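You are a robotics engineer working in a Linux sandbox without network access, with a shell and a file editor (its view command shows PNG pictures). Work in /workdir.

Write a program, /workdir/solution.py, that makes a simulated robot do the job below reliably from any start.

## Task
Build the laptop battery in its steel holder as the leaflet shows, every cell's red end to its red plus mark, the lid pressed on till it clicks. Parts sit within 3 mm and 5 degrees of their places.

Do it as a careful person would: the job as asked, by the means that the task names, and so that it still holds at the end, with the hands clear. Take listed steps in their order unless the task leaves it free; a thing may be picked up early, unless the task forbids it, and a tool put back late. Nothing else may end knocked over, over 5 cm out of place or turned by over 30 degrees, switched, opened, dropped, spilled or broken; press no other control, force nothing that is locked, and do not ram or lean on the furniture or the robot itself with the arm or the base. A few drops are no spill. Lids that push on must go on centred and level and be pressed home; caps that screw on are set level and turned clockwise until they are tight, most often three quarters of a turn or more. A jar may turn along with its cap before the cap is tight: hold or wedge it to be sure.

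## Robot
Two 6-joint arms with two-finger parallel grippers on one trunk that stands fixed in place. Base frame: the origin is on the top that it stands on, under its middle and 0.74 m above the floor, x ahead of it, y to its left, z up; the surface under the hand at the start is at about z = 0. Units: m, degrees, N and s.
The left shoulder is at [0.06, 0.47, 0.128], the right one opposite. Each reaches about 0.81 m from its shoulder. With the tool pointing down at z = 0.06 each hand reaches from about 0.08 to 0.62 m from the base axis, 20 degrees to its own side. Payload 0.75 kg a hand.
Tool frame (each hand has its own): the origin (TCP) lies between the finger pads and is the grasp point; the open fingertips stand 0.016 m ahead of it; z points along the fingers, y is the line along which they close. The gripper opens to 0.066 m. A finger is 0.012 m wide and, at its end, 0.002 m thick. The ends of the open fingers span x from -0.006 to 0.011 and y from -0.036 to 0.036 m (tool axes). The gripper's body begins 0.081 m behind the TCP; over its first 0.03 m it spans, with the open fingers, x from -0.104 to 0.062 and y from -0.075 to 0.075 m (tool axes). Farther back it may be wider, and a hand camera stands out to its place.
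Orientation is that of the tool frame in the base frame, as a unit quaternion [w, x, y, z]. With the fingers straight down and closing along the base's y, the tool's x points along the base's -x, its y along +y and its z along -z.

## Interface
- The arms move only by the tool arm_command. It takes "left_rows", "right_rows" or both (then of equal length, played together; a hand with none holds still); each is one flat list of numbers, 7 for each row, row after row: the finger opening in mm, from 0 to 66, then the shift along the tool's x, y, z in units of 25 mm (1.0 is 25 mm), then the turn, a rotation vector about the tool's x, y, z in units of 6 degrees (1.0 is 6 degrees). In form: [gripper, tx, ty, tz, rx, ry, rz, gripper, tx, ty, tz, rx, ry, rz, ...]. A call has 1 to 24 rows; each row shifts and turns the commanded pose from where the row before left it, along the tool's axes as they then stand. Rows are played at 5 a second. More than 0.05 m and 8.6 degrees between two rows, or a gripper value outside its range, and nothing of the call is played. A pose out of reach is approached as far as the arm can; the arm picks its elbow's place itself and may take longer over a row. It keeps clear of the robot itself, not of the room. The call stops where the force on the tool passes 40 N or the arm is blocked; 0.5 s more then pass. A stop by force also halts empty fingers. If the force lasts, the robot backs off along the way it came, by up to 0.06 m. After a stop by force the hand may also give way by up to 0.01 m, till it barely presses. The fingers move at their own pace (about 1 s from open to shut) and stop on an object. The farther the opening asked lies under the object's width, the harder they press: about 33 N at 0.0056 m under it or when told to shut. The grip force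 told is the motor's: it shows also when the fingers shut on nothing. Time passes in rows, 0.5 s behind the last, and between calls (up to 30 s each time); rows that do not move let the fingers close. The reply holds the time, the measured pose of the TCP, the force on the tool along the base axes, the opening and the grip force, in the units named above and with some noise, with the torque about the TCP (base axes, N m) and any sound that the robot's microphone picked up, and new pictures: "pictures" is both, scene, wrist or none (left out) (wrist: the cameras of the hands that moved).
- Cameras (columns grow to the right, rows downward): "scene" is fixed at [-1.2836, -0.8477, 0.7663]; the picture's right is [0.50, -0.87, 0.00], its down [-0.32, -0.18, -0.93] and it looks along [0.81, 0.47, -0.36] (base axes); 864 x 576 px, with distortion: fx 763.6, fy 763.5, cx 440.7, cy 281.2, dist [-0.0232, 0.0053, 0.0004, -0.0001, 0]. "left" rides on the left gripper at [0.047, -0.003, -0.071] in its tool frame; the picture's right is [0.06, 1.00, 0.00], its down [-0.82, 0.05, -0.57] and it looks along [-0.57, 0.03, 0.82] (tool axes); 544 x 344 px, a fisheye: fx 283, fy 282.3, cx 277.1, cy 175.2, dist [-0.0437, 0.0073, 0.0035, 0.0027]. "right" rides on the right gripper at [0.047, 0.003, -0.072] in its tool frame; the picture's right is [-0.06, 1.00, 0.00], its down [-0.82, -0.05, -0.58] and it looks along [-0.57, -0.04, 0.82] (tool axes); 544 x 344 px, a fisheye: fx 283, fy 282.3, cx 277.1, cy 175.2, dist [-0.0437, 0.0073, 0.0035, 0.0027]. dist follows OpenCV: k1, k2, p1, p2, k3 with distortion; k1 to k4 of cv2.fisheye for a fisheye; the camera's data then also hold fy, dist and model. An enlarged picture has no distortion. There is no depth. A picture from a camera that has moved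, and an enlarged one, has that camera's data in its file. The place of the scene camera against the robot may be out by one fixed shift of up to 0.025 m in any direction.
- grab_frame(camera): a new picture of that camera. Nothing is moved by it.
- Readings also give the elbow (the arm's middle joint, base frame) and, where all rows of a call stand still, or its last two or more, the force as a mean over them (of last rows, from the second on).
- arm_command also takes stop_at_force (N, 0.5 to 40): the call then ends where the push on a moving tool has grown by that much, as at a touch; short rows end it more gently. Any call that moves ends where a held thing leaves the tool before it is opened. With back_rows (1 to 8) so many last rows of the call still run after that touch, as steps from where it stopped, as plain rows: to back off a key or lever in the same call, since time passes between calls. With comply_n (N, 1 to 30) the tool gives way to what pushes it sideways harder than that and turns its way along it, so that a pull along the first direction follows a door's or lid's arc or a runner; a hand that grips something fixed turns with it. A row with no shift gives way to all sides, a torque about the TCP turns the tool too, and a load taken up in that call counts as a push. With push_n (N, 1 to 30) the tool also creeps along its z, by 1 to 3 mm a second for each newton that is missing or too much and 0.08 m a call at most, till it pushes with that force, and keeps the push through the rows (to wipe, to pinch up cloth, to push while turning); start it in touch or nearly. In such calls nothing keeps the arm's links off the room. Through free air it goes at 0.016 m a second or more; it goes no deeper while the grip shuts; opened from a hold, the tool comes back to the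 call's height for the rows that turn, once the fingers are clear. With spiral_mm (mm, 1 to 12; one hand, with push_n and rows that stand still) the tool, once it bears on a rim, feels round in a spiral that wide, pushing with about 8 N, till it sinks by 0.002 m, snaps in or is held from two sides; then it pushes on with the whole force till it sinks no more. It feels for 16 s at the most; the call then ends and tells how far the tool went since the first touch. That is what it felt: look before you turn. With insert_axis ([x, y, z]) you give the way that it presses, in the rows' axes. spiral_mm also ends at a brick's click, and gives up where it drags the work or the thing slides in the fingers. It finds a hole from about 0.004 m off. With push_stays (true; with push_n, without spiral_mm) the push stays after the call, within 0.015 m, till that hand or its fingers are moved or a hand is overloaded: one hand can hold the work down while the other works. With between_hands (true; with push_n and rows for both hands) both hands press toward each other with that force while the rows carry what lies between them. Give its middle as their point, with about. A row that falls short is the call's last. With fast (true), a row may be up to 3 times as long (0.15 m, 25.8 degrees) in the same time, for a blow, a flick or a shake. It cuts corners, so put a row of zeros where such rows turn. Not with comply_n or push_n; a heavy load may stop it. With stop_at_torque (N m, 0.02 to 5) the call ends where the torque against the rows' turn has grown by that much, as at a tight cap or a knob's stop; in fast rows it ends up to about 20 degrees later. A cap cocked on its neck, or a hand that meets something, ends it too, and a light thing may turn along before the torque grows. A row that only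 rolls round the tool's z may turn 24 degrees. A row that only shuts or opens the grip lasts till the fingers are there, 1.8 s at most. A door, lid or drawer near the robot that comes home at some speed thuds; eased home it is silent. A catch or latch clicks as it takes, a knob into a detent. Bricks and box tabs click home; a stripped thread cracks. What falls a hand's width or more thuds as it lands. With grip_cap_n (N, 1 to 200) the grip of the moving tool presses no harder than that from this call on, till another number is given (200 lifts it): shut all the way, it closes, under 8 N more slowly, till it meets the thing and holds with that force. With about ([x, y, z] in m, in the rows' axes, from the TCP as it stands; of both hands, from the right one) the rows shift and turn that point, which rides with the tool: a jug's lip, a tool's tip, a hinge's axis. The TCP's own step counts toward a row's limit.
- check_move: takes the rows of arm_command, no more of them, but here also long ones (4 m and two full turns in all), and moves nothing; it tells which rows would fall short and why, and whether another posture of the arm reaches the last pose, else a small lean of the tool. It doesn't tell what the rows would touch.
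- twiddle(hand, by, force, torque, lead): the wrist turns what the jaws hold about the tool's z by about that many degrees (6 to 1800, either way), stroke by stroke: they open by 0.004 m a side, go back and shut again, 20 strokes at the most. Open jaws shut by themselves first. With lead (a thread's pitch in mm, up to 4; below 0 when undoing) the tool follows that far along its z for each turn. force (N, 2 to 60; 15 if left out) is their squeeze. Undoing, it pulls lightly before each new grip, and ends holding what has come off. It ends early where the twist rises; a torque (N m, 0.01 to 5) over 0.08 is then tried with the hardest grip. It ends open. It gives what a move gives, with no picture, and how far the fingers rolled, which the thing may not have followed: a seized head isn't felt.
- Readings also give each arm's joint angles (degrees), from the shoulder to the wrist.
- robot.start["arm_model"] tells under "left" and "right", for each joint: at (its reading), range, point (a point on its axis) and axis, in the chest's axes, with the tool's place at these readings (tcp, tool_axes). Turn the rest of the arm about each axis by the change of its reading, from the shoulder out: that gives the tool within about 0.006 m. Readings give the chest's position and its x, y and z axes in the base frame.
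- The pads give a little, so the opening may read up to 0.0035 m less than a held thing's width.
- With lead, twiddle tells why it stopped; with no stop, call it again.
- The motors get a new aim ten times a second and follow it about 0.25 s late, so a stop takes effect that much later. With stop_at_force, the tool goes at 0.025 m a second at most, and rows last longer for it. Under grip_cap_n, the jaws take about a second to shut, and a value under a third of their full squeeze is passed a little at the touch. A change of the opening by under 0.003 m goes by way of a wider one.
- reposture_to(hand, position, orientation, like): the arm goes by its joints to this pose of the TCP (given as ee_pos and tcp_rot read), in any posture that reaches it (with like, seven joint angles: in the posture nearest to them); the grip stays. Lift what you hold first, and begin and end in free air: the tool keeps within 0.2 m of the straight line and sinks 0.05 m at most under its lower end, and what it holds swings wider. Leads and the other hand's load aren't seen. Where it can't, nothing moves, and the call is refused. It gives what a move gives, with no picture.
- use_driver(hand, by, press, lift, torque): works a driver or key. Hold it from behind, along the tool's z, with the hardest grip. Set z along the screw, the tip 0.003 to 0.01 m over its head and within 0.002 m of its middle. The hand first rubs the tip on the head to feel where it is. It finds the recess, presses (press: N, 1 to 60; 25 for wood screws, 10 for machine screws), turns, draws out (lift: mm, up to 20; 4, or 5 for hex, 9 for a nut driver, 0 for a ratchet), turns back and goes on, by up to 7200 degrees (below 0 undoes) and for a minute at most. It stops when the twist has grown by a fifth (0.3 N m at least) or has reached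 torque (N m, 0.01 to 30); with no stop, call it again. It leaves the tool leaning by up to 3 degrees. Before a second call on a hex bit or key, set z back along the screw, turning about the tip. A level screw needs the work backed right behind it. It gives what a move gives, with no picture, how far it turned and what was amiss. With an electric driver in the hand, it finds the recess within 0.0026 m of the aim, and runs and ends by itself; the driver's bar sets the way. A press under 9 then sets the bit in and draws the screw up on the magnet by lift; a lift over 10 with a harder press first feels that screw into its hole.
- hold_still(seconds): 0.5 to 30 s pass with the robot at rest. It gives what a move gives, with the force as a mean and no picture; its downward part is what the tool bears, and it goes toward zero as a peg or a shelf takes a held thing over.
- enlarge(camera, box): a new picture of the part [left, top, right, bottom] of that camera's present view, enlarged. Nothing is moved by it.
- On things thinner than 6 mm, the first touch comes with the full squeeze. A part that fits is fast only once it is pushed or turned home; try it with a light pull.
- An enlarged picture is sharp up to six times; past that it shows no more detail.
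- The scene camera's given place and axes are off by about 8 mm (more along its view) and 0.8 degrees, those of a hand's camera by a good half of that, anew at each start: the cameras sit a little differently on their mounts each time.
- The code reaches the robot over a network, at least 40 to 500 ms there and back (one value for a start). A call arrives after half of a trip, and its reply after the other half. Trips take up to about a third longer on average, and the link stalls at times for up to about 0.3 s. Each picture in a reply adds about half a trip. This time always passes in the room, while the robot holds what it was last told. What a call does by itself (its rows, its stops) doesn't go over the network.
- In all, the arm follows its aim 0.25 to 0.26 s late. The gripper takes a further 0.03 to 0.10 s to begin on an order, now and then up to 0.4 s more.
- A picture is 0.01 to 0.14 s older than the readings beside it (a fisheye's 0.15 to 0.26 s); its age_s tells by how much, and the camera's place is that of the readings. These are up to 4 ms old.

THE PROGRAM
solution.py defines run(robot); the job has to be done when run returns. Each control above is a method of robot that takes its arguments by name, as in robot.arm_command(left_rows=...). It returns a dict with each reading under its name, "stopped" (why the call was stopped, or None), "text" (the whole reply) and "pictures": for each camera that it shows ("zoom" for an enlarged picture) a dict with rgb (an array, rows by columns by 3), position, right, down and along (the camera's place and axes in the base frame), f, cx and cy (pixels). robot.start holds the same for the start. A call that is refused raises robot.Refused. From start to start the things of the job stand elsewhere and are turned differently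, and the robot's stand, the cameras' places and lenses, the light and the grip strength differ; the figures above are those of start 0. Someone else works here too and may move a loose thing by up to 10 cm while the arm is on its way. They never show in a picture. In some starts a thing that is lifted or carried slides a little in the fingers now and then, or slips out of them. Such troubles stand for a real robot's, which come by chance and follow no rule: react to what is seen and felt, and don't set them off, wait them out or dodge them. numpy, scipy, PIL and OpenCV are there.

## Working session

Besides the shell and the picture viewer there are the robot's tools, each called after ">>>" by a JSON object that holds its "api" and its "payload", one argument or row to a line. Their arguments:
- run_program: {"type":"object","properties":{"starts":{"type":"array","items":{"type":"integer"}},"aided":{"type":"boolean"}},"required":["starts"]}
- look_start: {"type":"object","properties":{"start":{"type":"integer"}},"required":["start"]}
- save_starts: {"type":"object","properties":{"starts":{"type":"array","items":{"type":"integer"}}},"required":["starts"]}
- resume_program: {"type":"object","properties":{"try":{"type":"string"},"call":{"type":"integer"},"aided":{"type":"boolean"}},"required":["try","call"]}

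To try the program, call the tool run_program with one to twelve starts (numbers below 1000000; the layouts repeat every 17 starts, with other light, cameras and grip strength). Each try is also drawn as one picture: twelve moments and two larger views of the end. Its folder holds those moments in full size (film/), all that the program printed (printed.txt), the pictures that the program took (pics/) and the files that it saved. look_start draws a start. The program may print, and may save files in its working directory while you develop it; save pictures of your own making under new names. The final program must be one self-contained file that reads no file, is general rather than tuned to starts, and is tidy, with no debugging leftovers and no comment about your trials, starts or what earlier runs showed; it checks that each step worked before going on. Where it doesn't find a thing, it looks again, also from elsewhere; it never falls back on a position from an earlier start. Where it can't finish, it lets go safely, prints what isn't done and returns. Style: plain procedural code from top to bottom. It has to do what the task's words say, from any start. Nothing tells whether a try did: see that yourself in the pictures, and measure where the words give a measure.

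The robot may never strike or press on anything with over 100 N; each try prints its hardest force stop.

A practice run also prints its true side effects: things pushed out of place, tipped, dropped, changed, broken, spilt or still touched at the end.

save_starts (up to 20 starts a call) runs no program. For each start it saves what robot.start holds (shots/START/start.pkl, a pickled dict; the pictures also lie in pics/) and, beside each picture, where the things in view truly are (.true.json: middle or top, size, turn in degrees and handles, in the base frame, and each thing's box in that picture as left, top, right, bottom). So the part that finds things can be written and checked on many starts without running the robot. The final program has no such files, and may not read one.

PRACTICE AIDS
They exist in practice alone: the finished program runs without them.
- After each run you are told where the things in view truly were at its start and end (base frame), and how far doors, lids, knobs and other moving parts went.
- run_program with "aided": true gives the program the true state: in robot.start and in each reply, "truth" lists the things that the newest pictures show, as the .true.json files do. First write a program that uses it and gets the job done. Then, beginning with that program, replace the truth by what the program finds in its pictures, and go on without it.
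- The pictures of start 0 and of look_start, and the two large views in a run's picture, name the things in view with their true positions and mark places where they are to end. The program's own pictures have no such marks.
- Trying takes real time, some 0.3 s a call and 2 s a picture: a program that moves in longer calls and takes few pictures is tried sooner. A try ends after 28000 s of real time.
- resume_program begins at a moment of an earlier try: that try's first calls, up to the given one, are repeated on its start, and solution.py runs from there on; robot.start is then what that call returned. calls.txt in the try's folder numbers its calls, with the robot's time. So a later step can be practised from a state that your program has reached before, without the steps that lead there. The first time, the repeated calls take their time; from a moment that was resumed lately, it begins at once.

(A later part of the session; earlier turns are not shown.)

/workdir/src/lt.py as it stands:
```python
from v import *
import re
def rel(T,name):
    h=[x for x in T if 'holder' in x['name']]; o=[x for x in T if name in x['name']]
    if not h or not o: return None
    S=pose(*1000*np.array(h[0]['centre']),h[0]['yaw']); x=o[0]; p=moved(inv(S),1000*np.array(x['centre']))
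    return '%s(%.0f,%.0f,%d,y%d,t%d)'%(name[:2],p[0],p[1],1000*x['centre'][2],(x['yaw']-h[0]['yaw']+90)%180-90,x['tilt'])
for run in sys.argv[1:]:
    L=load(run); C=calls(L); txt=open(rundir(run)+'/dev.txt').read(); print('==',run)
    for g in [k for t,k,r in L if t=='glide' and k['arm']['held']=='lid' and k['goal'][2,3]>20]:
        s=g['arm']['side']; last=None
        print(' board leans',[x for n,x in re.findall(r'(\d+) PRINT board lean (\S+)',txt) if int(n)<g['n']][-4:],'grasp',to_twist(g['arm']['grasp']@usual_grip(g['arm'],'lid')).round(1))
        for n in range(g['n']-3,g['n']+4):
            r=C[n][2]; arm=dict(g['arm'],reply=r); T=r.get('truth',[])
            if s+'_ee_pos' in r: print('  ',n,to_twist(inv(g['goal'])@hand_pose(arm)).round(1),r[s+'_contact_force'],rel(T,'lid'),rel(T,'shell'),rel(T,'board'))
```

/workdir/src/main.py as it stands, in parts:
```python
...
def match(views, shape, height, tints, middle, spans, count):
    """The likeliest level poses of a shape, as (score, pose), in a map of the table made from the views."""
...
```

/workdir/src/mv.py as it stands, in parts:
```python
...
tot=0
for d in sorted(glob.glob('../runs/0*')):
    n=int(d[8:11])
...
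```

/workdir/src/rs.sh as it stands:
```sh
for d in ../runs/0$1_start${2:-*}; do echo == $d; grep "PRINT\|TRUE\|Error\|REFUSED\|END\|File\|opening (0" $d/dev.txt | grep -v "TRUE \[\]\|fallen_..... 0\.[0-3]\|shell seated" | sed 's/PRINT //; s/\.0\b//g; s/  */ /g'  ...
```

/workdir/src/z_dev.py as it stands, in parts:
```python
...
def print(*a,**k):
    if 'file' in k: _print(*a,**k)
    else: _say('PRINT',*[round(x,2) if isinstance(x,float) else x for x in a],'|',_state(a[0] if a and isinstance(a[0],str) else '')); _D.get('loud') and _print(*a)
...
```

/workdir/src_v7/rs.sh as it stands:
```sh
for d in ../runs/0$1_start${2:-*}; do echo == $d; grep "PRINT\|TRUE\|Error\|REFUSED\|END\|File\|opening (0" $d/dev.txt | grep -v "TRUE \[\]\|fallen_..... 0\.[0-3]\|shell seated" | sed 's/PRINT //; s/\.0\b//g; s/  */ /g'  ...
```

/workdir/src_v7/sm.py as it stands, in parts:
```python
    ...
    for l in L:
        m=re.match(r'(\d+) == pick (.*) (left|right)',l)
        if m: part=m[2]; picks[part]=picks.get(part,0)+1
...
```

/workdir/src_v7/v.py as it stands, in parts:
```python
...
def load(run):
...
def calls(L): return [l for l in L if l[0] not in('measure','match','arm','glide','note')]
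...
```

View /workdir/pics/m1.png

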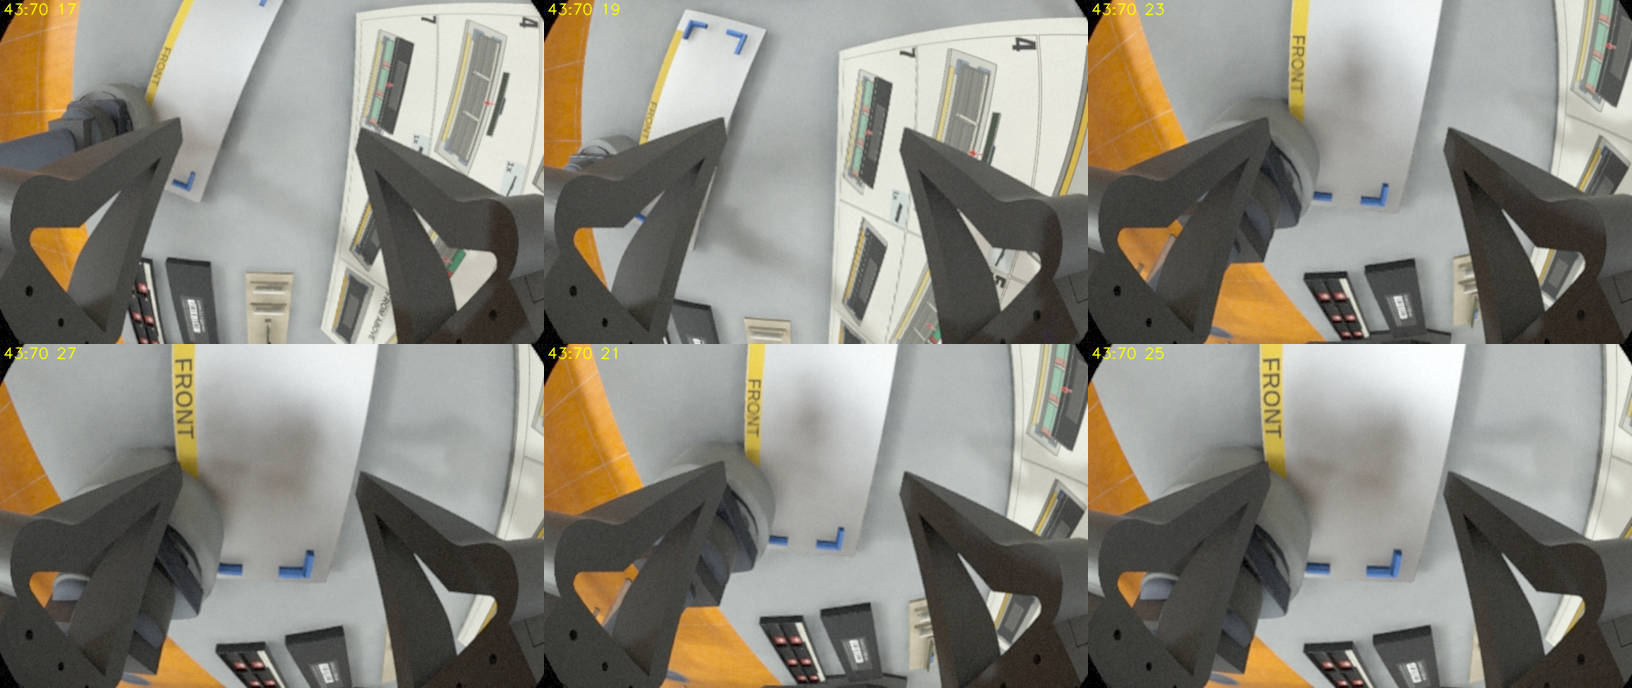

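```bash
cd /workdir/src; for s in 62 63 65; do echo == $s; grep "PRINT\|REFUSED\|== pick" ../runs/043_start$s/dev.txt | grep -v " lean \|seated\|held\|drag" | sed 's/PRINT //; s/\.0\b//g; s/  */ /g' | cut -c1-110 | head -60; done
```

```text
== 62
102 induced push [ 149. 10. 0. -0. -0. -102.]
149 induced push [ 148. -2. 0. -0. -0. -104.]
196 induced push [ 148. -13. 0. -0. -0. -105.]
244 induced push [ 148. -24. 0. -0. -0. -107.]
292 induced push [ 147. -36. 0. -0. -0. -108.]
337 induced push [ 146. -45. 0. -0. -0. -110.]
389 pushed holder [ 138. -29. 1. 0. 0. -111.] | 
391 == pick shell right roll 0 d=203 t= 497.4
444 == pick plate 1 right roll 0 d=297 t= 567
501 == pick plate 2 right roll 0 d=262 t= 634.4
563 == pick board right roll 0 d=194 t= 712.6
625 == pick cell 1 left roll -0 d=246 t= 429.2
680 == pick cell 1 left roll 0 d=574 t= 856.3
740 == pick cell 2 left roll 0 d=236 t= 919.8
798 == pick cell 2 left roll 0 d=511 t= 993.4
981 == pick cell 3 left roll -0 d=199 t= 1201.4
1039 == pick cell 4 left roll 0 d=187 t= 1273.5
1097 == pick cell 4 left roll 0 d=564 t= 1344.7
1156 == pick cell 5 left roll 20 d=153 t= 1405.1
1313 == pick cell 6 left roll 14 d=163 t= 1590.4
1416 board pushed [-3.3 -6.6 21.2] | (0,2,z22,t8)
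1462 board pushed [-4.8 -6.4 19.5] | (0,2,z22,t9)
1506 board pushed [-2. -7.4 24.5] | (0,2,z22,t9)
1522 == pick lid right roll 0 d=232 t= 1860.8
1567 lid release -0.3 0.1 0.08 7.7 | (9,-1,z34,t2)
1584 trouble the holder was not found | 
1606 trouble the holder was not found | 
1628 trouble the holder was not found | 
1650 trouble the holder was not found | 
1672 trouble the holder was not found | 
1694 trouble the holder was not found | 
1694 Stopped, as the holder was not found. Not done: lid, pressing the lid on | 
== 63
105 induced push [ 138. 18. 0. 0. 0. -103.]
163 induced push [ 104. 9. -0. 0. 0. -102.]
223 induced push [ 111. 25. 0. 0. 0. -102.]
281 induced push [ 78. 18. -0. 0. 0. -101.]
345 pushed holder [103. 28. 0. -0. -0. -91.] | 
408 pushed holder [ 108. 13. -0. 0. 0. -100.] | 
460 pushed holder [ 117. 10. -0. -0. -0. -104.] | 
521 pushed holder [140. 21. -0. -0. -0. -96.] | 
524 == pick shell right roll -0 d=194 t= 830.8
528 trouble shell is not where it was seen | 
542 == pick shell right roll 0 d=293 t= 870.4
593 == pick plate 1 right roll 0 d=304 t= 940.7
712 == pick plate 2 right roll 0 d=276 t= 1092.5
768 == pick board right roll 0 d=230 t= 1166.3
834 == pick cell 1 left roll -0 d=293 t= 732.1
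896 == pick cell 2 left roll 0 d=281 t= 1342.3
953 == pick cell 3 left roll 0 d=245 t= 1417.7
1010 == pick cell 4 left roll -0 d=232 t= 1492.1
1068 == pick cell 5 left roll -0 d=199 t= 1566.1
1106 == pick cell 5 left roll 0 d=194 t= 1624.7
1163 == pick cell 5 left roll 0 d=464 t= 1703
1269 == pick cell 6 left roll -0 d=181 t= 1828.2
1356 board pushed [-2.9 -9.4 26.4] | (-0,2,z22,t0)
1372 == pick lid right roll 0 d=187 t= 1975.5
1417 lid release 0.1 0.3 0.13 8 | (3,-1,z36,t1)
1425 == pick lid right roll 0 d=494 t= 2048.3
1505 board pushed [ 2. -9.1 27.2] | (-0,2,z22,t1)
1547 board pushed [ 2. -9. 27.2] | (-0,2,z22,t2)
1586 board pushed [ 2.4 -9. 27.1] | (-0,2,z22,t2)
1625 board pushed [ 1.7 -9.1 27. ] | (-0,2,z22,t2)
1650 == pick lid right roll 0 d=232 t= 2354.4
1690 lid release -0.4 -0.1 0.26 9.4 | (2,-1,z37,t1)
1698 == pick lid right roll 0 d=494 t= 2420.4
1781 board pushed [ 2. -9.2 26.4] | (1,2,z22,t3)
1824 board pushed [ 2.9 -9. 24.6] | (1,2,z22,t1)
1863 board pushed [ 2.8 -9. 27. ] | (1,2,z22,t3)
1888 == pick lid right roll 0 d=233 t= 2680.1
2019 lid release 0.2 -0.3 0.07 9.4 | (0,0,z37,t2)
2060 The battery is built and its lid has clicked. | 
== 65
110 induced push [153. -26. -0. -0. 0. -69.]
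167 induced push [160. -47. -0. 0. 0. -68.]
218 pushed holder [161. -34. 0. 0. 0. -67.] | 
262 pushed holder [160. -26. 0. 0. 0. -66.] | 
264 == pick shell right roll 0 d=213 t= 386.4
317 == pick plate 1 right roll 0 d=287 t= 457.3
371 == pick plate 2 right roll 0 d=258 t= 525.5
465 == pick board right roll 0 d=205 t= 644
555 == pick cell 1 left roll 0 d=277 t= 266.8
653 pushed holder [157. -17. 0. -0. 0. -66.] | 
677 == pick cell 1 left roll 0 d=278 t= 934.4
823 == pick cell 2 left roll -0 d=271 t= 1131.1
917 == pick cell 3 left roll -0 d=230 t= 1247.8
974 == pick cell 4 left roll 0 d=221 t= 1323
1091 == pick cell 5 left roll -0 d=183 t= 1461.7
1175 == pick cell 6 left roll -0 d=173 t= 1563.6
1293 board pushed [-4.2 -9.1 25.9] | (-1,1,z25,t7)
1334 board pushed [-4.4 -9.2 26.7] | (-1,1,z25,t7)
1374 board pushed [-5.8 -9.9 27.7] | (-1,1,z25,t5)
1412 board pushed [-4.4 -9. 27.2] | (-1,1,z25,t7)
1452 board pushed [-4.9 -9. 26.9] | (-1,1,z25,t7)
1492 board pushed [-3.9 -9.2 26.7] | (-1,1,z25,t7)
1533 board pushed [-4.3 -9. 27.2] | (-1,1,z25,t6)
1574 board pushed [-5.8 -9.7 26.5] | (-1,1,z25,t6)
1577 trouble the board does not stay upright | 
1612 board pushed [-5.5 -9.6 26.9] | (-1,1,z25,t7)
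1659 board pushed [ -5.3 -13. 26.6] | (-0,-3,z26,t3)
1680 trouble the holder is not where it was seen | 
1698 trouble the holder is not where it was seen | 
1901 board pushed [ -3.1 -10.2 29. ] | (-1,2,z22,t6)
1944 board pushed [-3.2 -9.2 25.9] | (-1,1,z22,t1)
1986 board pushed [-4.6 -9.1 25.9] | (-1,1,z22,t1)
2025 board pushed [-2.6 -9.4 30. ] | (-1,2,z22,t2)
2067 board pushed [-3.9 -9.2 27.7] | (-1,1,z22,t2)
2250 board pushed [-4.4 -9.2 27.6] | (-1,2,z23,t6)
```

```bash
cd /workdir/src; awk '$1>=1515 && $1<=1600' ../runs/043_start62/dev.txt | sed 's/PRINT //; s/\.0\b//g; s/  */ /g' | cut -c1-150; python3 -W ignore -c "
import sys; sys.argv[1:]=[]
from lt import *
L=load('43:62'); C=calls(L)
for n in range(1536,1556):
    t,k,r=C[n]
    if 'right_ee_pos' in r: 
        h=[x for x in r['truth'] if 'lid' in x['name']][0]
        print(n,(1000*(np.array(h['centre'])-r['right_ee_pos'])).round(),h['yaw'],h['tilt'],rel(r['truth'],'lid'))
"
```

```text
1515 measure holder 2 0.96 [-0.5 -0. -0.5 0.5 -0.1 0. ] 0.7s
1515 measure holder 1 0.95 [-0. 0. -0. 0. 0. -0.] 0.1s
1515 measure shell 1 0.97 [ 0. -0.1 0. 0. 0. 0.1] 0.4s
1515 plate 1 lean 0.5 | (-0,-1,z23,t0)
1518 measure holder 2 0.95 [ 0.3 0.4 -0.4 0.4 0. -0.1] 0.6s
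1518 measure holder 1 0.94 [ 0.1 0. 0. -0. -0. 0. ] 0.1s
1518 measure shell 1 0.96 [-0.3 -0. 0. 0. -0. -0. ] 0.4s
1518 plate 2 lean 0.2 | (-1,-1,z23,t0)
1518 upright sh(0,-1,z18,t0) pl(-0,-1,z23,t0) pl(-1,-1,z23,t0) bo(-1,2,z23,t0) ce(-1,-0,z23,t22) ce(0,-1,z23,t1) ce(-1,-1,z23,t11) ce(-0,-0,z23,t12) c
1522 measure holder 2 0.95 [-1.3 -0.2 -0.6 -0. 0.1 -0. ] 0.4s
1522 measure holder 1 0.99 [ 0.5 -0. -0. -0. 0. 0. ] 0.1s
1522 measure shell 1 0.92 [-0.6 0. -0. 0. 0. -0. ] 0.2s
1522 == pick lid right roll 0 d=232 t= 1860.8
1524 measure lid 1 0.69 [ 4.8 -7.7 1.5 -0. -0. 0.6] 0.3s
1526 measure lid 1 0.72 [ 2.4 -0.2 -0.2 -0. 0. 0. ] 0.1s
1542 glide 16 steps h=-0.7 [-0.2 0.4 -0.7 -0. -0.2 0.3] [-0.3 0. 0.6]
1544 opening (0,) 57.9 25.7
1548 measure lid 1 0.65 [ 6.5 0. 0.2 0.1 0.5 -0.3] 0.1s
1548 measure holder 2 1.00 [-0.3 1.3 0. -0. -0. -0. ] 0.3s
1548 measure holder 1 1.00 [-0. -0. 0. -0. 0. 0.] 0.0s
1548 measure shell 1 0.99 [ 0. 0.1 -0. -0. -0. -0. ] 0.1s
1550 measure lid 1 0.73 [ 0.1 -0.1 0.2 -0.2 -0.1 -0. ] 0.2s
1561 glide 11 steps h=11.4 [-0.2 -0.4 11.4 -0. 0. -0.1] [ 0.2 -1.5 -0.2]
1567 lid release -0.3 0.1 0.08 7.7 | (9,-1,z34,t2)
1568 opening (66,) 66 0.1
1570 opening (66,) 66 0
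1573 measure holder 2 0.54 [ 0.2 0.5 0. 0. -0. -0.1] 0.3s
1573 measure lid 1 0.83 [-0.4 -0. 5.2 -0.4 2.6 -0. ] 0.1s
1573 lid seated [-0.4 -0. 5.2 -0.4 2.6 -0. ] 10.3 | (10,-1,z33,t3)
1575 measure holder 2 0.17 [ 0. 0. 0. 0. 0. -0.] 0.3s
1578 match ('blue', 'yellow') [(0.52, 137, -25, -111)] 0.5s
1580 match ('blue', 'yellow') [(0.56, 137, -25, -111)] 0.5s
1582 match ('blue', 'yellow') [(0.55, 137, -25, -111)] 0.6s
1584 match ('blue', 'yellow') [(0.55, 137, -25, -111)] 0.6s
1584 trouble the holder was not found | 
1595 match ('black',) [(0.82, 135, -22, -111), (0.75, -75, -442, -168), (0.62, 57, -420, -174), (0.54, -22, -5, -15)] 0.6s
1595 measure lid 1 0.86 [5.1 1.7 5.5 2.6 3.2 0.5] 0.0s
1595 measure lid 1 0.69 [-4. -1.5 5.2 -2.5 -1.8 0.8] 0.0s
1595 measure lid 1 0.09 [-0. -0. 0. 0. 0. 0.] 0.0s
1595 measure lid 1 0.14 [0. 0. 0. 0. 0. 0.] 0.0s
1595 measure lid 1 0.09 [0. 0. 0. 0. 0. 0.] 0.0s
1595 measure lid 1 0.12 [-0. 0. 0. 0. 0. 0.] 0.0s
1595 measure lid 1 0.10 [0. 0. 0. 0. 0. 0.] 0.0s
1595 measure lid 1 0.10 [-0. 0. 0. 0. 0. 0.] 0.0s
1595 measure lid 1 0.11 [-0. 0. 0. 0. 0. -0.] 0.0s
1595 measure lid 1 0.15 [ 0. 0. 0. 0. 0. -0.] 0.0s
1595 measure lid 1 0.10 [-0. 0. 0. 0. 0. -0.] 0.0s
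1595 measure lid 1 0.17 [ 0. 0. 0. 0. 0. -0.] 0.0s
1595 measure lid 1 0.11 [ 0. 0. 0. 0. 0. -0.] 0.0s
1595 measure lid 1 0.16 [ 0. 0. 0. 0. 0. -0.] 0.0s
1595 measure lid 1 0.10 [ 0. -0. 0. 0. 0. -0.] 0.0s
1595 measure lid 1 0.10 [ 0. 0. 0. 0. 0. -0.] 0.0s
1595 measure lid 1 0.10 [ 0. 0. 0. 0. 0. -0.] 0.0s
1595 measure lid 1 0.10 [ 0. 0. 0. 0. 0. -0.] 0.0s
1595 measure lid 1 0.10 [-0. 0. 0. 0. 0. -0.] 0.0s
1595 measure lid 1 0.10 [ 0. 0. 0. 0. 0. -0.] 0.0s
1597 measure holder 2 0.46 [-0.7 -1.9 0. 0. 0. 0.9] 0.2s
1600 match ('blue', 'yellow') [(0.53, 137, -25, -111)] 0.6s
1536 [  5. -27. -20.] -90.0 0 li(253,3,7,y21,t0)
1537 [  5. -28. -18.] -90.0 0 li(253,3,7,y21,t0)
1538 [  5. -27. -17.] -90.0 0 li(253,3,7,y21,t0)
1539 [  5. -26. -16.] -90.0 0 li(253,3,7,y21,t0)
1540 [  5. -26. -14.] -90.0 0 li(253,3,7,y21,t0)
1541 [  5. -27. -12.] -90.0 0 li(253,3,7,y21,t0)
1542 [  5. -27. -11.] -90.0 0 li(253,3,7,y21,t0)
1543 [  5. -25. -10.] -90.0 0 li(253,3,7,y21,t0)
1544 [  5. -25. -11.] -90.0 0 li(253,3,7,y21,t0)
1545 [  4. -24. -11.] -90.0 3 li(237,-4,19,y21,t3)
1546 [  4. -24. -11.] -90.0 2 li(233,-5,44,y21,t2)
1547 [ -5. -22. -11.] -111.0 1 li(60,88,81,y0,t1)
1548 [ -5. -22. -11.] -111.0 1 li(60,88,81,y0,t1)
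1549 [ -3. -24. -11.] -111.0 0 li(11,2,54,y0,t0)
1550 [ -3. -24. -11.] -111.0 0 li(11,2,54,y0,t0)
1551 [ -4. -23. -11.] -111.0 0 li(9,0,52,y0,t0)
1552 [ -4. -23. -11.] -111.0 0 li(9,0,50,y0,t0)
1553 [ -3. -24. -11.] -111.0 1 li(9,-1,48,y0,t1)
1554 [ -4. -23. -10.] -111.0 0 li(7,-2,48,y0,t0)
1555 [ -4. -23. -11.] -111.0 0 li(6,-2,47,y0,t0)
```

```bash
cd /workdir/src; grep -n "measure lid\|black',)" ../runs/043_start62/dev.txt | head -8 | cut -c1-150; python3 -W ignore v.py 43:62 1524 1526 1548 1550 1573 1575
```

```text
4:27 match ('black',) [(0.73, -12, 430, 168), (0.47, -147, 462, -15), (0.47, -82, -27, 15), (0.45, -15, -47, 66)] 0.5s
5:27 measure lid 1 0.24 [ 0.  0.  0.  0.  0. -0.] 0.0s
6:27 measure lid 1 0.10 [ 0. -0.  0.  0.  0.  0.] 0.0s
7:27 measure lid 1 0.27 [ 0.  0.  0.  0.  0. -0.] 0.0s
8:27 measure lid 1 0.10 [0. 0. 0. 0. 0. 0.] 0.0s
9:27 measure lid 1 0.26 [ 0.  0.  0.  0.  0. -0.] 0.0s
10:27 measure lid 1 0.11 [-0.  0.  0.  0.  0.  0.] 0.0s
11:27 measure lid 1 0.11 [ 0.  0.  0.  0.  0. -0.] 0.0s
```

View /workdir/pics/m1.png

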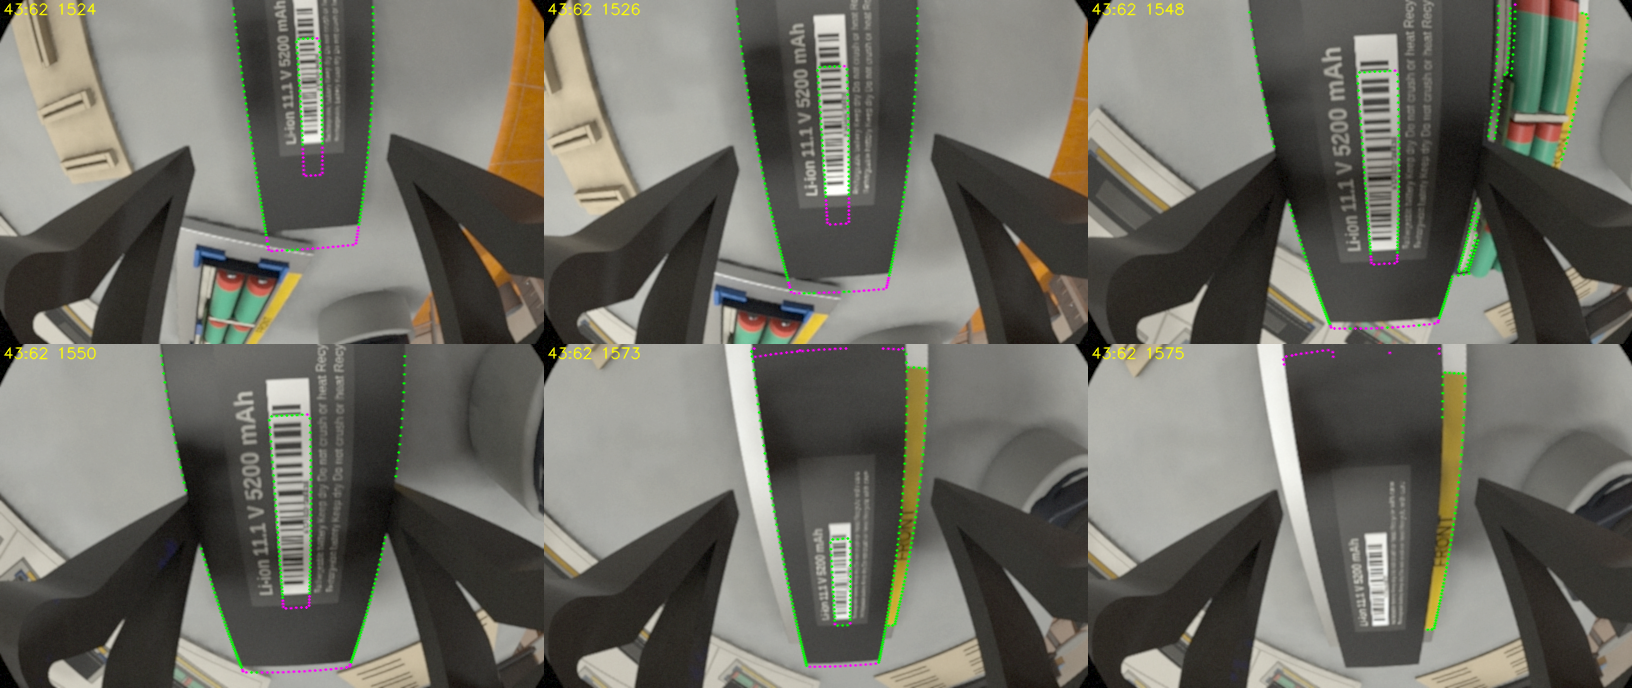

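```bash
cd /workdir/src; grep "measure lid\|black',)" ../runs/043_start62/dev.txt | awk '$1>40 && $1<100' | grep -v "lid 1 0\.[0-3]" | cut -c1-150; python3 -W ignore -c "
import sys; sys.argv[1:]=[]
from lt import *
L=load('43:62'); C=calls(L); last=None
for n,(t,k,r) in enumerate(C):
    h=[(x['centre'],x['yaw']) for x in r.get('truth',[]) if 'lid' in x['name']]
    if h and h!=last and n<1500: print(n,h,r.get('right_ee_pos')); last=h
L=load('43:65'); C=calls(L); last=None
for n,(t,k,r) in enumerate(C):
    h=rel(r.get('truth',[]),'board')
    if h and h.split(',')[2:]!=last and 500<n<1300: print(n,h); last=h.split(',')[2:]
" | head -90 | paste - - 
```

```text
53 match ('black',) [(0.82, 60, -235, -90), (0.73, -75, -445, -165), (0.62, 57, -425, -177), (0.56, -27, 0, -15)] 0.6s
53 measure lid 1 1.00 [ 2.6 -2.1 -3.  -0.  -0.  -0.7] 0.1s
53 measure lid 1 0.70 [-2.5  2.2 -3.  -0.   0.1 -0.7] 0.1s
0 [([0.064, -0.242, 0.007], -91.0)] [0.2866, 0.0121, 0.2073]	233 [([0.064, -0.243, 0.007], -91.0)] [0.2177, -0.3301, 0.1968]
234 [([0.063, -0.244, 0.007], -91.0)] [0.2177, -0.3301, 0.1968]	235 [([0.063, -0.245, 0.007], -91.0)] [0.2177, -0.3301, 0.1968]
236 [([0.063, -0.247, 0.007], -91.0)] [0.2177, -0.3301, 0.1968]	237 [([0.062, -0.248, 0.007], -91.0)] [0.2177, -0.3301, 0.1968]
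238 [([0.062, -0.249, 0.007], -91.0)] [0.2177, -0.3301, 0.1968]	278 [([0.061, -0.251, 0.007], -91.0)] [0.2177, -0.3301, 0.1968]
280 [([0.061, -0.252, 0.007], -91.0)] [0.2177, -0.3301, 0.1968]	281 [([0.06, -0.254, 0.007], -91.0)] [0.2177, -0.3301, 0.1968]
283 [([0.06, -0.255, 0.007], -91.0)] [0.2177, -0.3301, 0.1968]	284 [([0.059, -0.257, 0.007], -91.0)] [0.2177, -0.3302, 0.1968]
286 [([0.058, -0.259, 0.007], -91.0)] [0.2177, -0.3302, 0.1968]	325 [([0.058, -0.261, 0.007], -91.0)] [0.2177, -0.3302, 0.1968]
327 [([0.057, -0.263, 0.007], -91.0)] [0.2177, -0.3301, 0.1968]	328 [([0.057, -0.264, 0.007], -90.0)] [0.2177, -0.3301, 0.1968]
330 [([0.056, -0.265, 0.007], -90.0)] [0.2177, -0.3301, 0.1968]	332 [([0.056, -0.267, 0.007], -90.0)] [0.2177, -0.3301, 0.1968]
501 bo(1,22,40,y0,t1)	502 bo(2,22,39,y0,t1)
503 bo(3,23,35,y0,t1)	504 bo(4,21,33,y0,t1)
505 bo(4,21,32,y0,t2)	506 bo(4,21,31,y0,t2)
507 bo(4,21,29,y0,t2)	508 bo(4,21,28,y0,t2)
512 bo(-1,23,58,y0,t3)	513 bo(-1,23,54,y0,t2)
516 bo(0,23,52,y0,t1)	517 bo(1,22,52,y0,t2)
518 bo(1,22,49,y0,t2)	519 bo(1,22,48,y0,t1)
520 bo(2,22,47,y0,t1)	521 bo(4,23,46,y0,t2)
522 bo(3,22,43,y0,t1)	525 bo(3,23,42,y0,t1)
526 bo(2,23,41,y0,t1)	527 bo(2,23,40,y0,t1)
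528 bo(3,23,39,y0,t1)	529 bo(2,21,37,y0,t1)
531 bo(2,22,36,y0,t1)	532 bo(2,21,34,y0,t1)
533 bo(2,23,32,y0,t1)	534 bo(1,22,31,y0,t1)
535 bo(2,22,30,y0,t1)	536 bo(2,22,29,y0,t1)
537 bo(2,22,28,y0,t1)	538 bo(1,22,26,y0,t1)
539 bo(2,21,24,y0,t1)	540 bo(2,21,23,y0,t1)
543 bo(1,22,22,y0,t2)	545 bo(2,21,22,y0,t0)
546 bo(1,20,22,y0,t2)	547 bo(2,21,22,y0,t1)
549 bo(2,21,22,y0,t3)	633 bo(2,21,22,y0,t4)
646 bo(2,21,22,y0,t7)	651 bo(-3,21,35,y0,t10)
652 bo(-0,21,23,y-1,t13)	736 bo(-0,21,23,y-1,t15)
740 bo(-1,20,23,y-1,t13)	753 bo(-0,21,23,y-1,t15)
761 bo(-1,20,23,y-1,t13)	770 bo(-0,21,23,y-1,t15)
782 bo(-0,18,23,y0,t13)	818 bo(-1,18,23,y0,t15)
819 bo(-1,18,23,y0,t13)	869 bo(-1,18,23,y0,t15)
875 bo(-2,17,23,y0,t13)	902 bo(-2,17,23,y0,t15)
903 bo(-2,17,23,y0,t13)	912 bo(-2,17,23,y0,t15)
913 bo(-2,17,23,y0,t13)	963 bo(-2,17,23,y0,t15)
970 bo(-1,16,23,y0,t13)	1013 bo(-1,17,23,y0,t15)
1022 bo(-0,17,23,y0,t13)	1032 bo(-0,17,23,y0,t15)
1043 bo(-0,17,23,y0,t13)	1052 bo(-0,17,23,y0,t15)
1053 bo(-0,17,23,y0,t13)	1057 bo(-0,17,23,y0,t15)
1063 bo(-0,17,23,y0,t13)	1073 bo(-0,17,23,y0,t15)
1075 bo(-0,17,23,y0,t13)	1079 bo(-0,17,23,y0,t15)
1082 bo(-0,17,23,y1,t15)	1086 bo(-0,17,23,y1,t13)
1134 bo(-0,17,23,y1,t15)	1142 bo(-1,17,23,y0,t13)
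```

```bash
cd /workdir/src; sh rs.sh 43 60 50; sh rs.sh 43 66 60
```

```text
== ../runs/043_start60
77 opening (0,) 54.199999999999996 26.8
136 opening (0,) 2.7 26.7
139 induced drop plate 1 17 26 [164.13 98.29 86.86]
140 trouble induced | 
161 TRUE [([187, 101, 2], 39, 90)] 1s
161 fallen_plate 0.99 [184. 95. 1. 0. 0. -52.] [ 0. -0.01 1. ] | 
161 strip [0.25 0. 0.04] | 
185 opening (0,) 16 27.3
186 hand_over
194 lean_in left [ 32.3 26.3 -133.7] [-1.2 -0.1 1.4 0. 0.3 0.3] [ 0.1 -0.1 -1. ]
198 lean_in right [37.7 33.2 43.2] [-1. -1.1 -0.1 0.3 -0.3 0.1] [-2.8 1.3 0.1]
220 opening (0,) 3.1 26.3
226 opening (0,) 2.7 27.1
308 plate 1 seated [ 0. 0.2 0.2 0.5 -1.5 0.6] 0.5 | (0,3,z27,t14)
308 plate 1 lean -0.8 | (0,3,z27,t14)
312 plate 1 lean 1 | (0,3,z27,t14)
337 plate 1 lean 3.5 | (0,3,z27,t14)
339 plate 1 lean 2.1 | (-1,2,z27,t14)
341 plate 1 lean 2 | (-1,2,z27,t14)
343 plate 1 lean 1.8 | (-1,2,z27,t14)
345 plate 1 lean 1.9 | (-1,2,z27,t14)
347 plate 1 lean 1.7 | (-1,2,z27,t15)
349 plate 1 lean 0.5 | (-1,2,z27,t17)
354 plate 1 lean -1.8 | (-1,2,z27,t17)
381 plate 1 lean 4.7 | (-0,2,z27,t14)
386 plate 1 lean 1.3 | (-0,2,z27,t13)
411 plate 1 lean 3.9 | (-0,2,z27,t13)
413 plate 1 lean 4.1 | (-0,2,z27,t13)
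415 plate 1 lean 0.6 | (-1,2,z27,t17)
417 plate 1 lean 0.7 | (-1,2,z27,t17)
419 plate 1 lean 0.5 | (-1,2,z27,t17)
424 plate 1 lean -2.3 | (-1,2,z27,t17)
452 plate 1 lean 5.4 | (-0,2,z27,t13)
454 trouble plate 1 does not stay upright | 
457 plate 1 lean 1.8 | (1,1,z27,t14)
481 plate 1 lean 4.8 | (1,1,z27,t14)
483 plate 1 lean 3.8 | (-0,2,z27,t13)
485 plate 1 lean 3.8 | (-0,2,z27,t13)
487 plate 1 lean 3.7 | (-0,2,z27,t13)
489 plate 1 lean 3.6 | (0,1,z26,t13)
491 plate 1 lean -0.3 | (-0,-0,z22,t1)
496 plate 1 lean -0.9 | (-1,0,z23,t4)
523 plate 1 lean -1.1 | (-1,0,z23,t4)
525 plate 1 lean -0.9 | (-1,0,z23,t4)
527 plate 1 lean -1.1 | (-1,0,z23,t4)
529 plate 1 lean 0.3 | (0,1,z22,t0)
534 plate 1 lean 0.2 | (0,1,z23,t0)
559 opening (0,) 2.7 27
591 plate 2 seated [-0.2 0.2 1.5 -0.2 1.7 -0.2] 1.7 | (0,1,z23,t0)
591 plate 1 lean -2.3 | (-1,0,z22,t9)
== ../runs/043_start66
75 opening (0,) 53.699999999999996 32.9
132 opening (0,) 2.7 32.9
163 plate 1 seated [-0.2 -0.2 0.6 -0.9 2.7 0.5] 1 | (0,-1,z23,t0)
163 plate 1 lean 0.8 | (0,-1,z23,t0)
188 opening (0,) 2.7 33
221 plate 2 seated [-0.5 0.7 1. -0.9 2. 0. ] 1.4 | (-1,-0,z23,t0)
221 plate 1 lean 0.3 | (0,-1,z23,t0)
221 plate 2 lean 0.3 | (-1,-0,z23,t0)
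244 opening (0,) 5.1000000000000005 33.4
246 induced drop board 4 22 [ 197.28 -282.15 70.97]
247 trouble induced | 
264 TRUE [([172, -289, 3], -82, 60)] 3s
264 fallen_board 0.86 [ 171. -284. 3. 0. 0. -82.] [ 0.01 -0.47 -0.88] | 
286 opening (0,) 6.5 33.1
306 TRUE [([172, -288, 3], -83, 60)] 4s
306 fallen_board 0.83 [ 172. -284. 4. 0. 0. -83.] [-0. -0.48 -0.88] | 
329 opening (0,) 0.3 32.7
349 TRUE [([177, -288, 4], -84, 50)] 3s
349 fallen_board 0.89 [ 176. -283. 5. 0. 0. -84.] [ 0. -0.64 -0.77] | 
371 opening (0,) 6.1000000000000005 32.8
391 TRUE [([176, -287, 3], -88, 55)] 3s
391 fallen_board 0.85 [ 176. -282. 3. 0. 0. -87.] [-0.01 -0.56 -0.83] | 
411 opening (0,) 4.1000000000000005 32.6
431 TRUE [([176, -287, 3], -87, 60)] 3s
431 fallen_board 0.82 [ 176. -282. 3. 0. 0. -87.] [ 0.01 -0.46 -0.89] | 
451 opening (0,) 5.8 32.7
471 TRUE [([175, -286, 3], -87, 60)] 3s
471 fallen_board 0.84 [ 175. -281. 2. 0. 0. -87.] [ 0.01 -0.46 -0.89] | 
493 opening (0,) 0.3 33
513 TRUE [([178, -286, 3], -87, 54)] 3s
513 fallen_board 0.87 [ 178. -281. 3. 0. 0. -87.] [ 0.01 -0.55 -0.83] | 
534 opening (0,) 6.5 33.3
537 trouble board has fallen and could not be taken up | 
555 TRUE [([176, -286, 3], -88, 56)] 3s
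555 fallen_board 0.84 [ 176. -281. 3. 0. 0. -88.] [ 0.01 -0.54 -0.84] | 
575 opening (0,) 6.5 32.7
595 TRUE [([176, -286, 3], -89, 55)] 4s
595 fallen_board 0.87 [ 175. -281. 3. 0. 0. -89.] [ 0.01 -0.55 -0.84] | 
616 opening (0,) 6.5 32.7
636 TRUE [([177, -285, 3], -90, 54)] 4s
636 fallen_board 0.88 [ 176. -280. 4. 0. 0. -89.] [ 0. -0.58 -0.82] | 
658 opening (0,) 6.1000000000000005 32.7
678 TRUE [([174, -283, 3], -90, 55)] 4s
678 fallen_board 0.88 [ 174. -279. 4. 0. 0. -90.] [ 0.01 -0.57 -0.82] | 
699 opening (0,) 4.4 32.6
719 TRUE [([173, -283, 3], -90, 60)] 4s
719 fallen_board 0.84 [ 172. -278. 3. 0. 0. -89.] [ 0.01 -0.43 -0.9 ] | 
740 opening (0,) 5.4 32.8
760 TRUE [([170, -282, 3], -90, 60)] 4s
760 fallen_board 0.84 [ 170. -276. 2. 0. 0. -90.] [ 0.01 -0.41 -0.91] | 
784 opening (0,) 0.3 33.1
804 TRUE [([176, -282, 4], -91, 52)] 4s
804 fallen_board 0.89 [ 175. -277. 3. -0. -0. -90.] [ 0. -0.6 -0.8] | 
824 opening (0,) 7.1000000000000005 32.9
827 trouble board has fallen and could not be taken up | 
845 TRUE [([176, -281, 3], -94, 54)] 4s
845 fallen_board 0.86 [ 175. -276. 3. -0. -0. -94.] [ 0. -0.55 -0.84] | 
865 opening (0,) 7.1000000000000005 33
885 TRUE [([176, -281, 3], -95, 53)] 4s
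885 fallen_board 0.89 [ 176. -276. 3. -0. -0. -95.] [-0.01 -0.56 -0.83] | 
```

```bash
cd /workdir/src; awk '$1>=226 && $1<=312' ../runs/043_start60/dev.txt | sed 's/PRINT //; s/\.0\b//g; s/  */ /g' | cut -c1-130;  awk '$1>=590' ../runs/043_start60/dev.txt | grep -v measure | sed 's/PRINT //; s/\.0\b//g; s/  */ /g' | cut -c1-330 | head -8; python3 -W ignore v.py 43:60 307 308 43:66 262 264 43:68 160-162
```

```text
226 opening (0,) 2.7 27.1
232 measure plate 1 1 0.91 [ 0. -2.2 0.1 0.2 0.1 -0.1] 0.0s
232 measure holder 2 0.97 [-0.4 -0.5 0. 0.4 -0.3 -0.1] 0.4s
232 measure holder 1 0.99 [-0.3 0.2 0. 0. -0. 0. ] 0.1s
232 measure shell 1 0.95 [ 0.3 -0.2 0. 0. -0. -0. ] 0.2s
235 measure plate 1 1 0.65 [ 0. -1.7 0.1 0.1 -0.1 -0.2] 0.1s
235 measure holder 2 0.96 [-0.1 -0.1 0.4 0.5 -0.3 0. ] 0.5s
235 measure holder 1 0.99 [ 0. -0. -0. 0. -0. 0.] 0.2s
235 measure shell 1 0.93 [-0. 0. 0. 0. -0. -0.] 0.4s
252 glide 17 steps h=2.7 [ 0.5 -0.3 2.7 0.4 -0.5 -0. ] [-0.9 -1. 3.9]
257 measure plate 1 1 0.64 [ 0. -0. 0. 0. -0.2 -0.1] 0.1s
257 measure holder 2 0.95 [-0.1 0. 0.3 0.6 -0.3 -0.1] 0.6s
257 measure holder 1 0.99 [ 0. 0. -0. 0. -0. 0.] 0.2s
257 measure shell 1 0.93 [-0. 0. 0. 0. -0. -0.] 0.5s
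277 glide 20 steps h=3 [ 0.3 0.6 3. 1.8 -1.3 0.1] [-0.2 0.9 5.7]
282 measure plate 1 1 0.66 [ 0. 0. 0.1 0. -0.1 -0. ] 0.1s
282 measure holder 2 0.97 [-0.3 0.3 0.2 0.8 -0.3 0.1] 0.7s
282 measure holder 1 0.99 [ 0.1 0. -0. 0. -0. 0. ] 0.2s
282 measure shell 1 0.97 [-0.1 -0. 0. 0. -0. -0. ] 0.4s
302 glide 20 steps h=3.3 [-0.2 0.1 3.3 1.7 -1.7 0.1] [0.8 0.3 4.4]
304 opening (30,) 29.6 0
308 measure holder 2 0.97 [ 0.4 -0.1 0.2 0.6 -0.4 -0.1] 0.6s
308 measure holder 1 0.97 [-0.1 -0. -0. 0. -0. -0. ] 0.2s
308 measure shell 1 0.98 [ 0.1 0. 0. 0. -0. 0. ] 0.4s
308 measure plate 1 1 0.95 [ 0. 0.2 0.2 0.5 -1.5 0.6] 0.1s
308 plate 1 seated [ 0. 0.2 0.2 0.5 -1.5 0.6] 0.5 | (0,3,z27,t14)
308 plate 1 lean -0.8 | (0,3,z27,t14)
312 measure holder 2 0.98 [ 0.3 0.5 -0.1 -0.3 0.3 0.1] 0.5s
312 measure holder 1 0.97 [-0.1 -0. -0. 0. 0. -0. ] 0.1s
312 measure shell 1 0.98 [ 0.1 0.1 -0. 0. 0. 0. ] 0.4s
312 plate 1 lean 1 | (0,3,z27,t14)
591 plate 2 seated [-0.2 0.2 1.5 -0.2 1.7 -0.2] 1.7 | (0,1,z23,t0)
591 plate 1 lean -2.3 | (-1,0,z22,t9)
591 plate 2 lean 0.3 | (0,1,z23,t0)
595 plate 1 lean -2.2 | (-1,0,z22,t9)
597 TEXT None left hand out of reach, approached as far as the arm can: row 1 (row 1: the arm is stretched; short by 0.004 m and 0 degrees)
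597 trouble the hand cannot get there | 
601 plate 1 lean -2.3 | (-1,0,z22,t9)
610 TEXT None left hand out of reach, approached as far as the arm can: row 1 (row 1: the arm is stretched; short by 0.003 m and 0 degrees)
```

View /workdir/pics/m1.png

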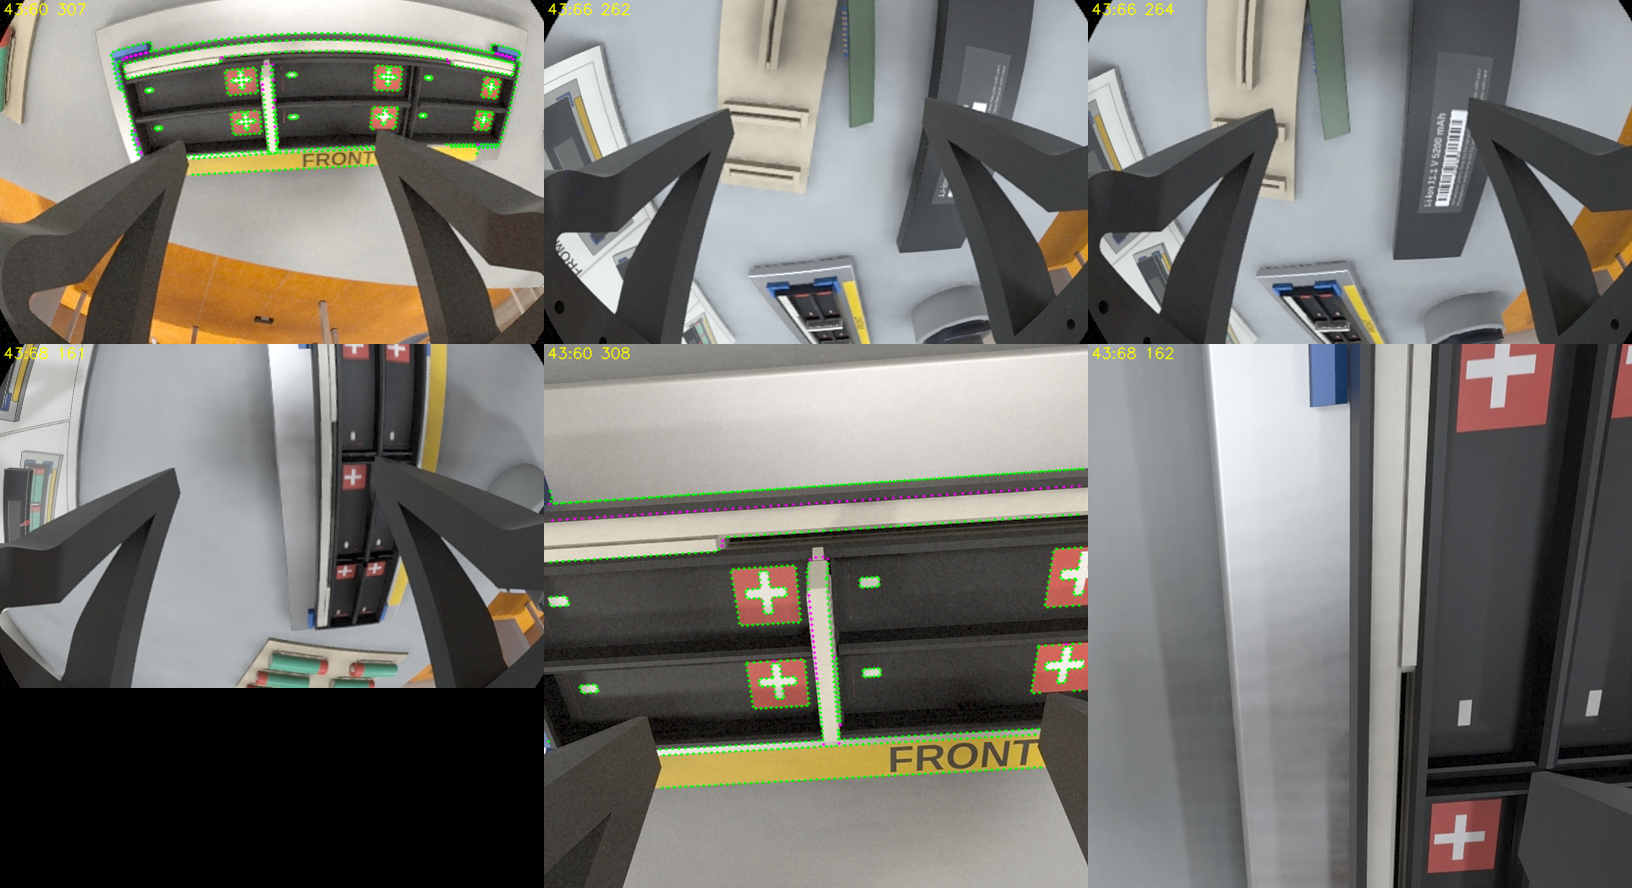

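```bash
cd /workdir/src; cat > nd.py <<'E'
from v import *
import re
for d in sorted(glob.glob('../runs/0*')):
    n=int(d[8:11])
    if n<int(sys.argv[1]) or not os.path.exists(d+'/dev.txt'): continue
    run='%d:%s'%(n,d.split('start')[1]); part=None; C=None; cnt={}
    for l in open(d+'/dev.txt'):
        m=re.match(r'(\d+) == pick (.*) (left|right)',l)
        if m: part=m[2]; n0=int(m[1])
        m=re.match(r'(\d+) PRINT trouble.*(the held|slipped|induced)',l)
        if m and part and ('cell' not in part or len(sys.argv)>2):
            C=C or calls(load(run)); i=int(m[1])
            if 'truth' not in C[i][2]: print(run,part,'unaided'); continue
            w=part.split()[0]; get=lambda j:[((1000*np.array(x['centre'])).round().astype(int).tolist(),x['tilt']) for x in C[min(j,len(C)-1)][2].get('truth',[]) if w in x['name'] and 'rack' not in x['name']]
            a,b=get(n0),get(i+4)
            print(run,i-n0,part,m[2][:3],[x for x in b if all(norm(np.subtract(x[0],y[0]))>3 for y in a)])
E
python3 -W ignore nd.py 20 | paste - -; grep "match\|PRINT" ../runs/043_start68/dev.txt | awk '$1>130' | head -24 | cut -c1-140 | grep -v "black\|green\|tan"
```

```text
26:20 26 shell the [([208, -41, 16], 23)]	26:22 21 shell the [([1, -272, 6], 0)]
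26:22 46 shell the [([130, 30, 18], 0)]	26:22 105 plate 2 the [([126, -68, 25], 89)]
32:38 22 shell the [([-6, -252, 6], 0)]	32:38 26 plate 1 the [([222, 47, 2], 90)]
32:42 25 board the [([161, -228, 11], 22)]	35:17 21 shell the [([-9, -254, 6], 0)]
36:17 29 plate 1 ind [([154, -186, 7], 99)]	
136 PRINT induced drop plate 1 9 20 [ 159.43 -193.52   84.95]
137 PRINT trouble induced | 
151 match ('pale',) [(0.59, -16, 112, 123), (0.35, 199, -35, 105), (0.32, -6, 117, 18)] 0.3s
159 PRINT fallen_plate 0.3 [-14.  99.  19.   0.   0. 127.] [0.06 0.5  0.86] | 
165 PRINT fallen_plate 0.66 [214. -45.   6.   0.   0. 106.] [ 0.01 -0.55  0.83] | 
165 PRINT strip [0.01 0.   0.05] | 
207 match ('pale',) [(0.46, -16, 112, 129), (0.3, 199, -40, 108), (0.29, 194, -220, 0)] 0.3s
214 PRINT fallen_plate 0.48 [-35. 110.  23.   0.   0. 131.] [-0.01 -0.62  0.78] | 
220 PRINT fallen_plate 0.6 [211. -39.   9.   0.   0. 106.] [ 0.01 -0.38  0.92] | 
234 match ('pale',) [(0.42, 101, 292, 0), (0.38, 169, 282, 168), (0.37, 164, 232, 165)] 0.4s
241 PRINT fallen_plate 0.22 [102. 305.   9.   0.   0.  -4.] [-0.   -0.96  0.26] | 
247 PRINT fallen_plate 0.36 [172. 276.   1.   0.   0. 169.] [0.23 0.09 0.97] | 
253 PRINT fallen_plate 0.4 [165. 240.   3.   0.   0. 171.] [-0.12  0.29  0.95] | Traceback (most recent call last):
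  File "/workdir/src/nd.py", line 13, in <module>
    if 'truth' not in C[i][2]: print(run,part,'unaided'); continue
                      ~^^^
IndexError: list index out of range
```

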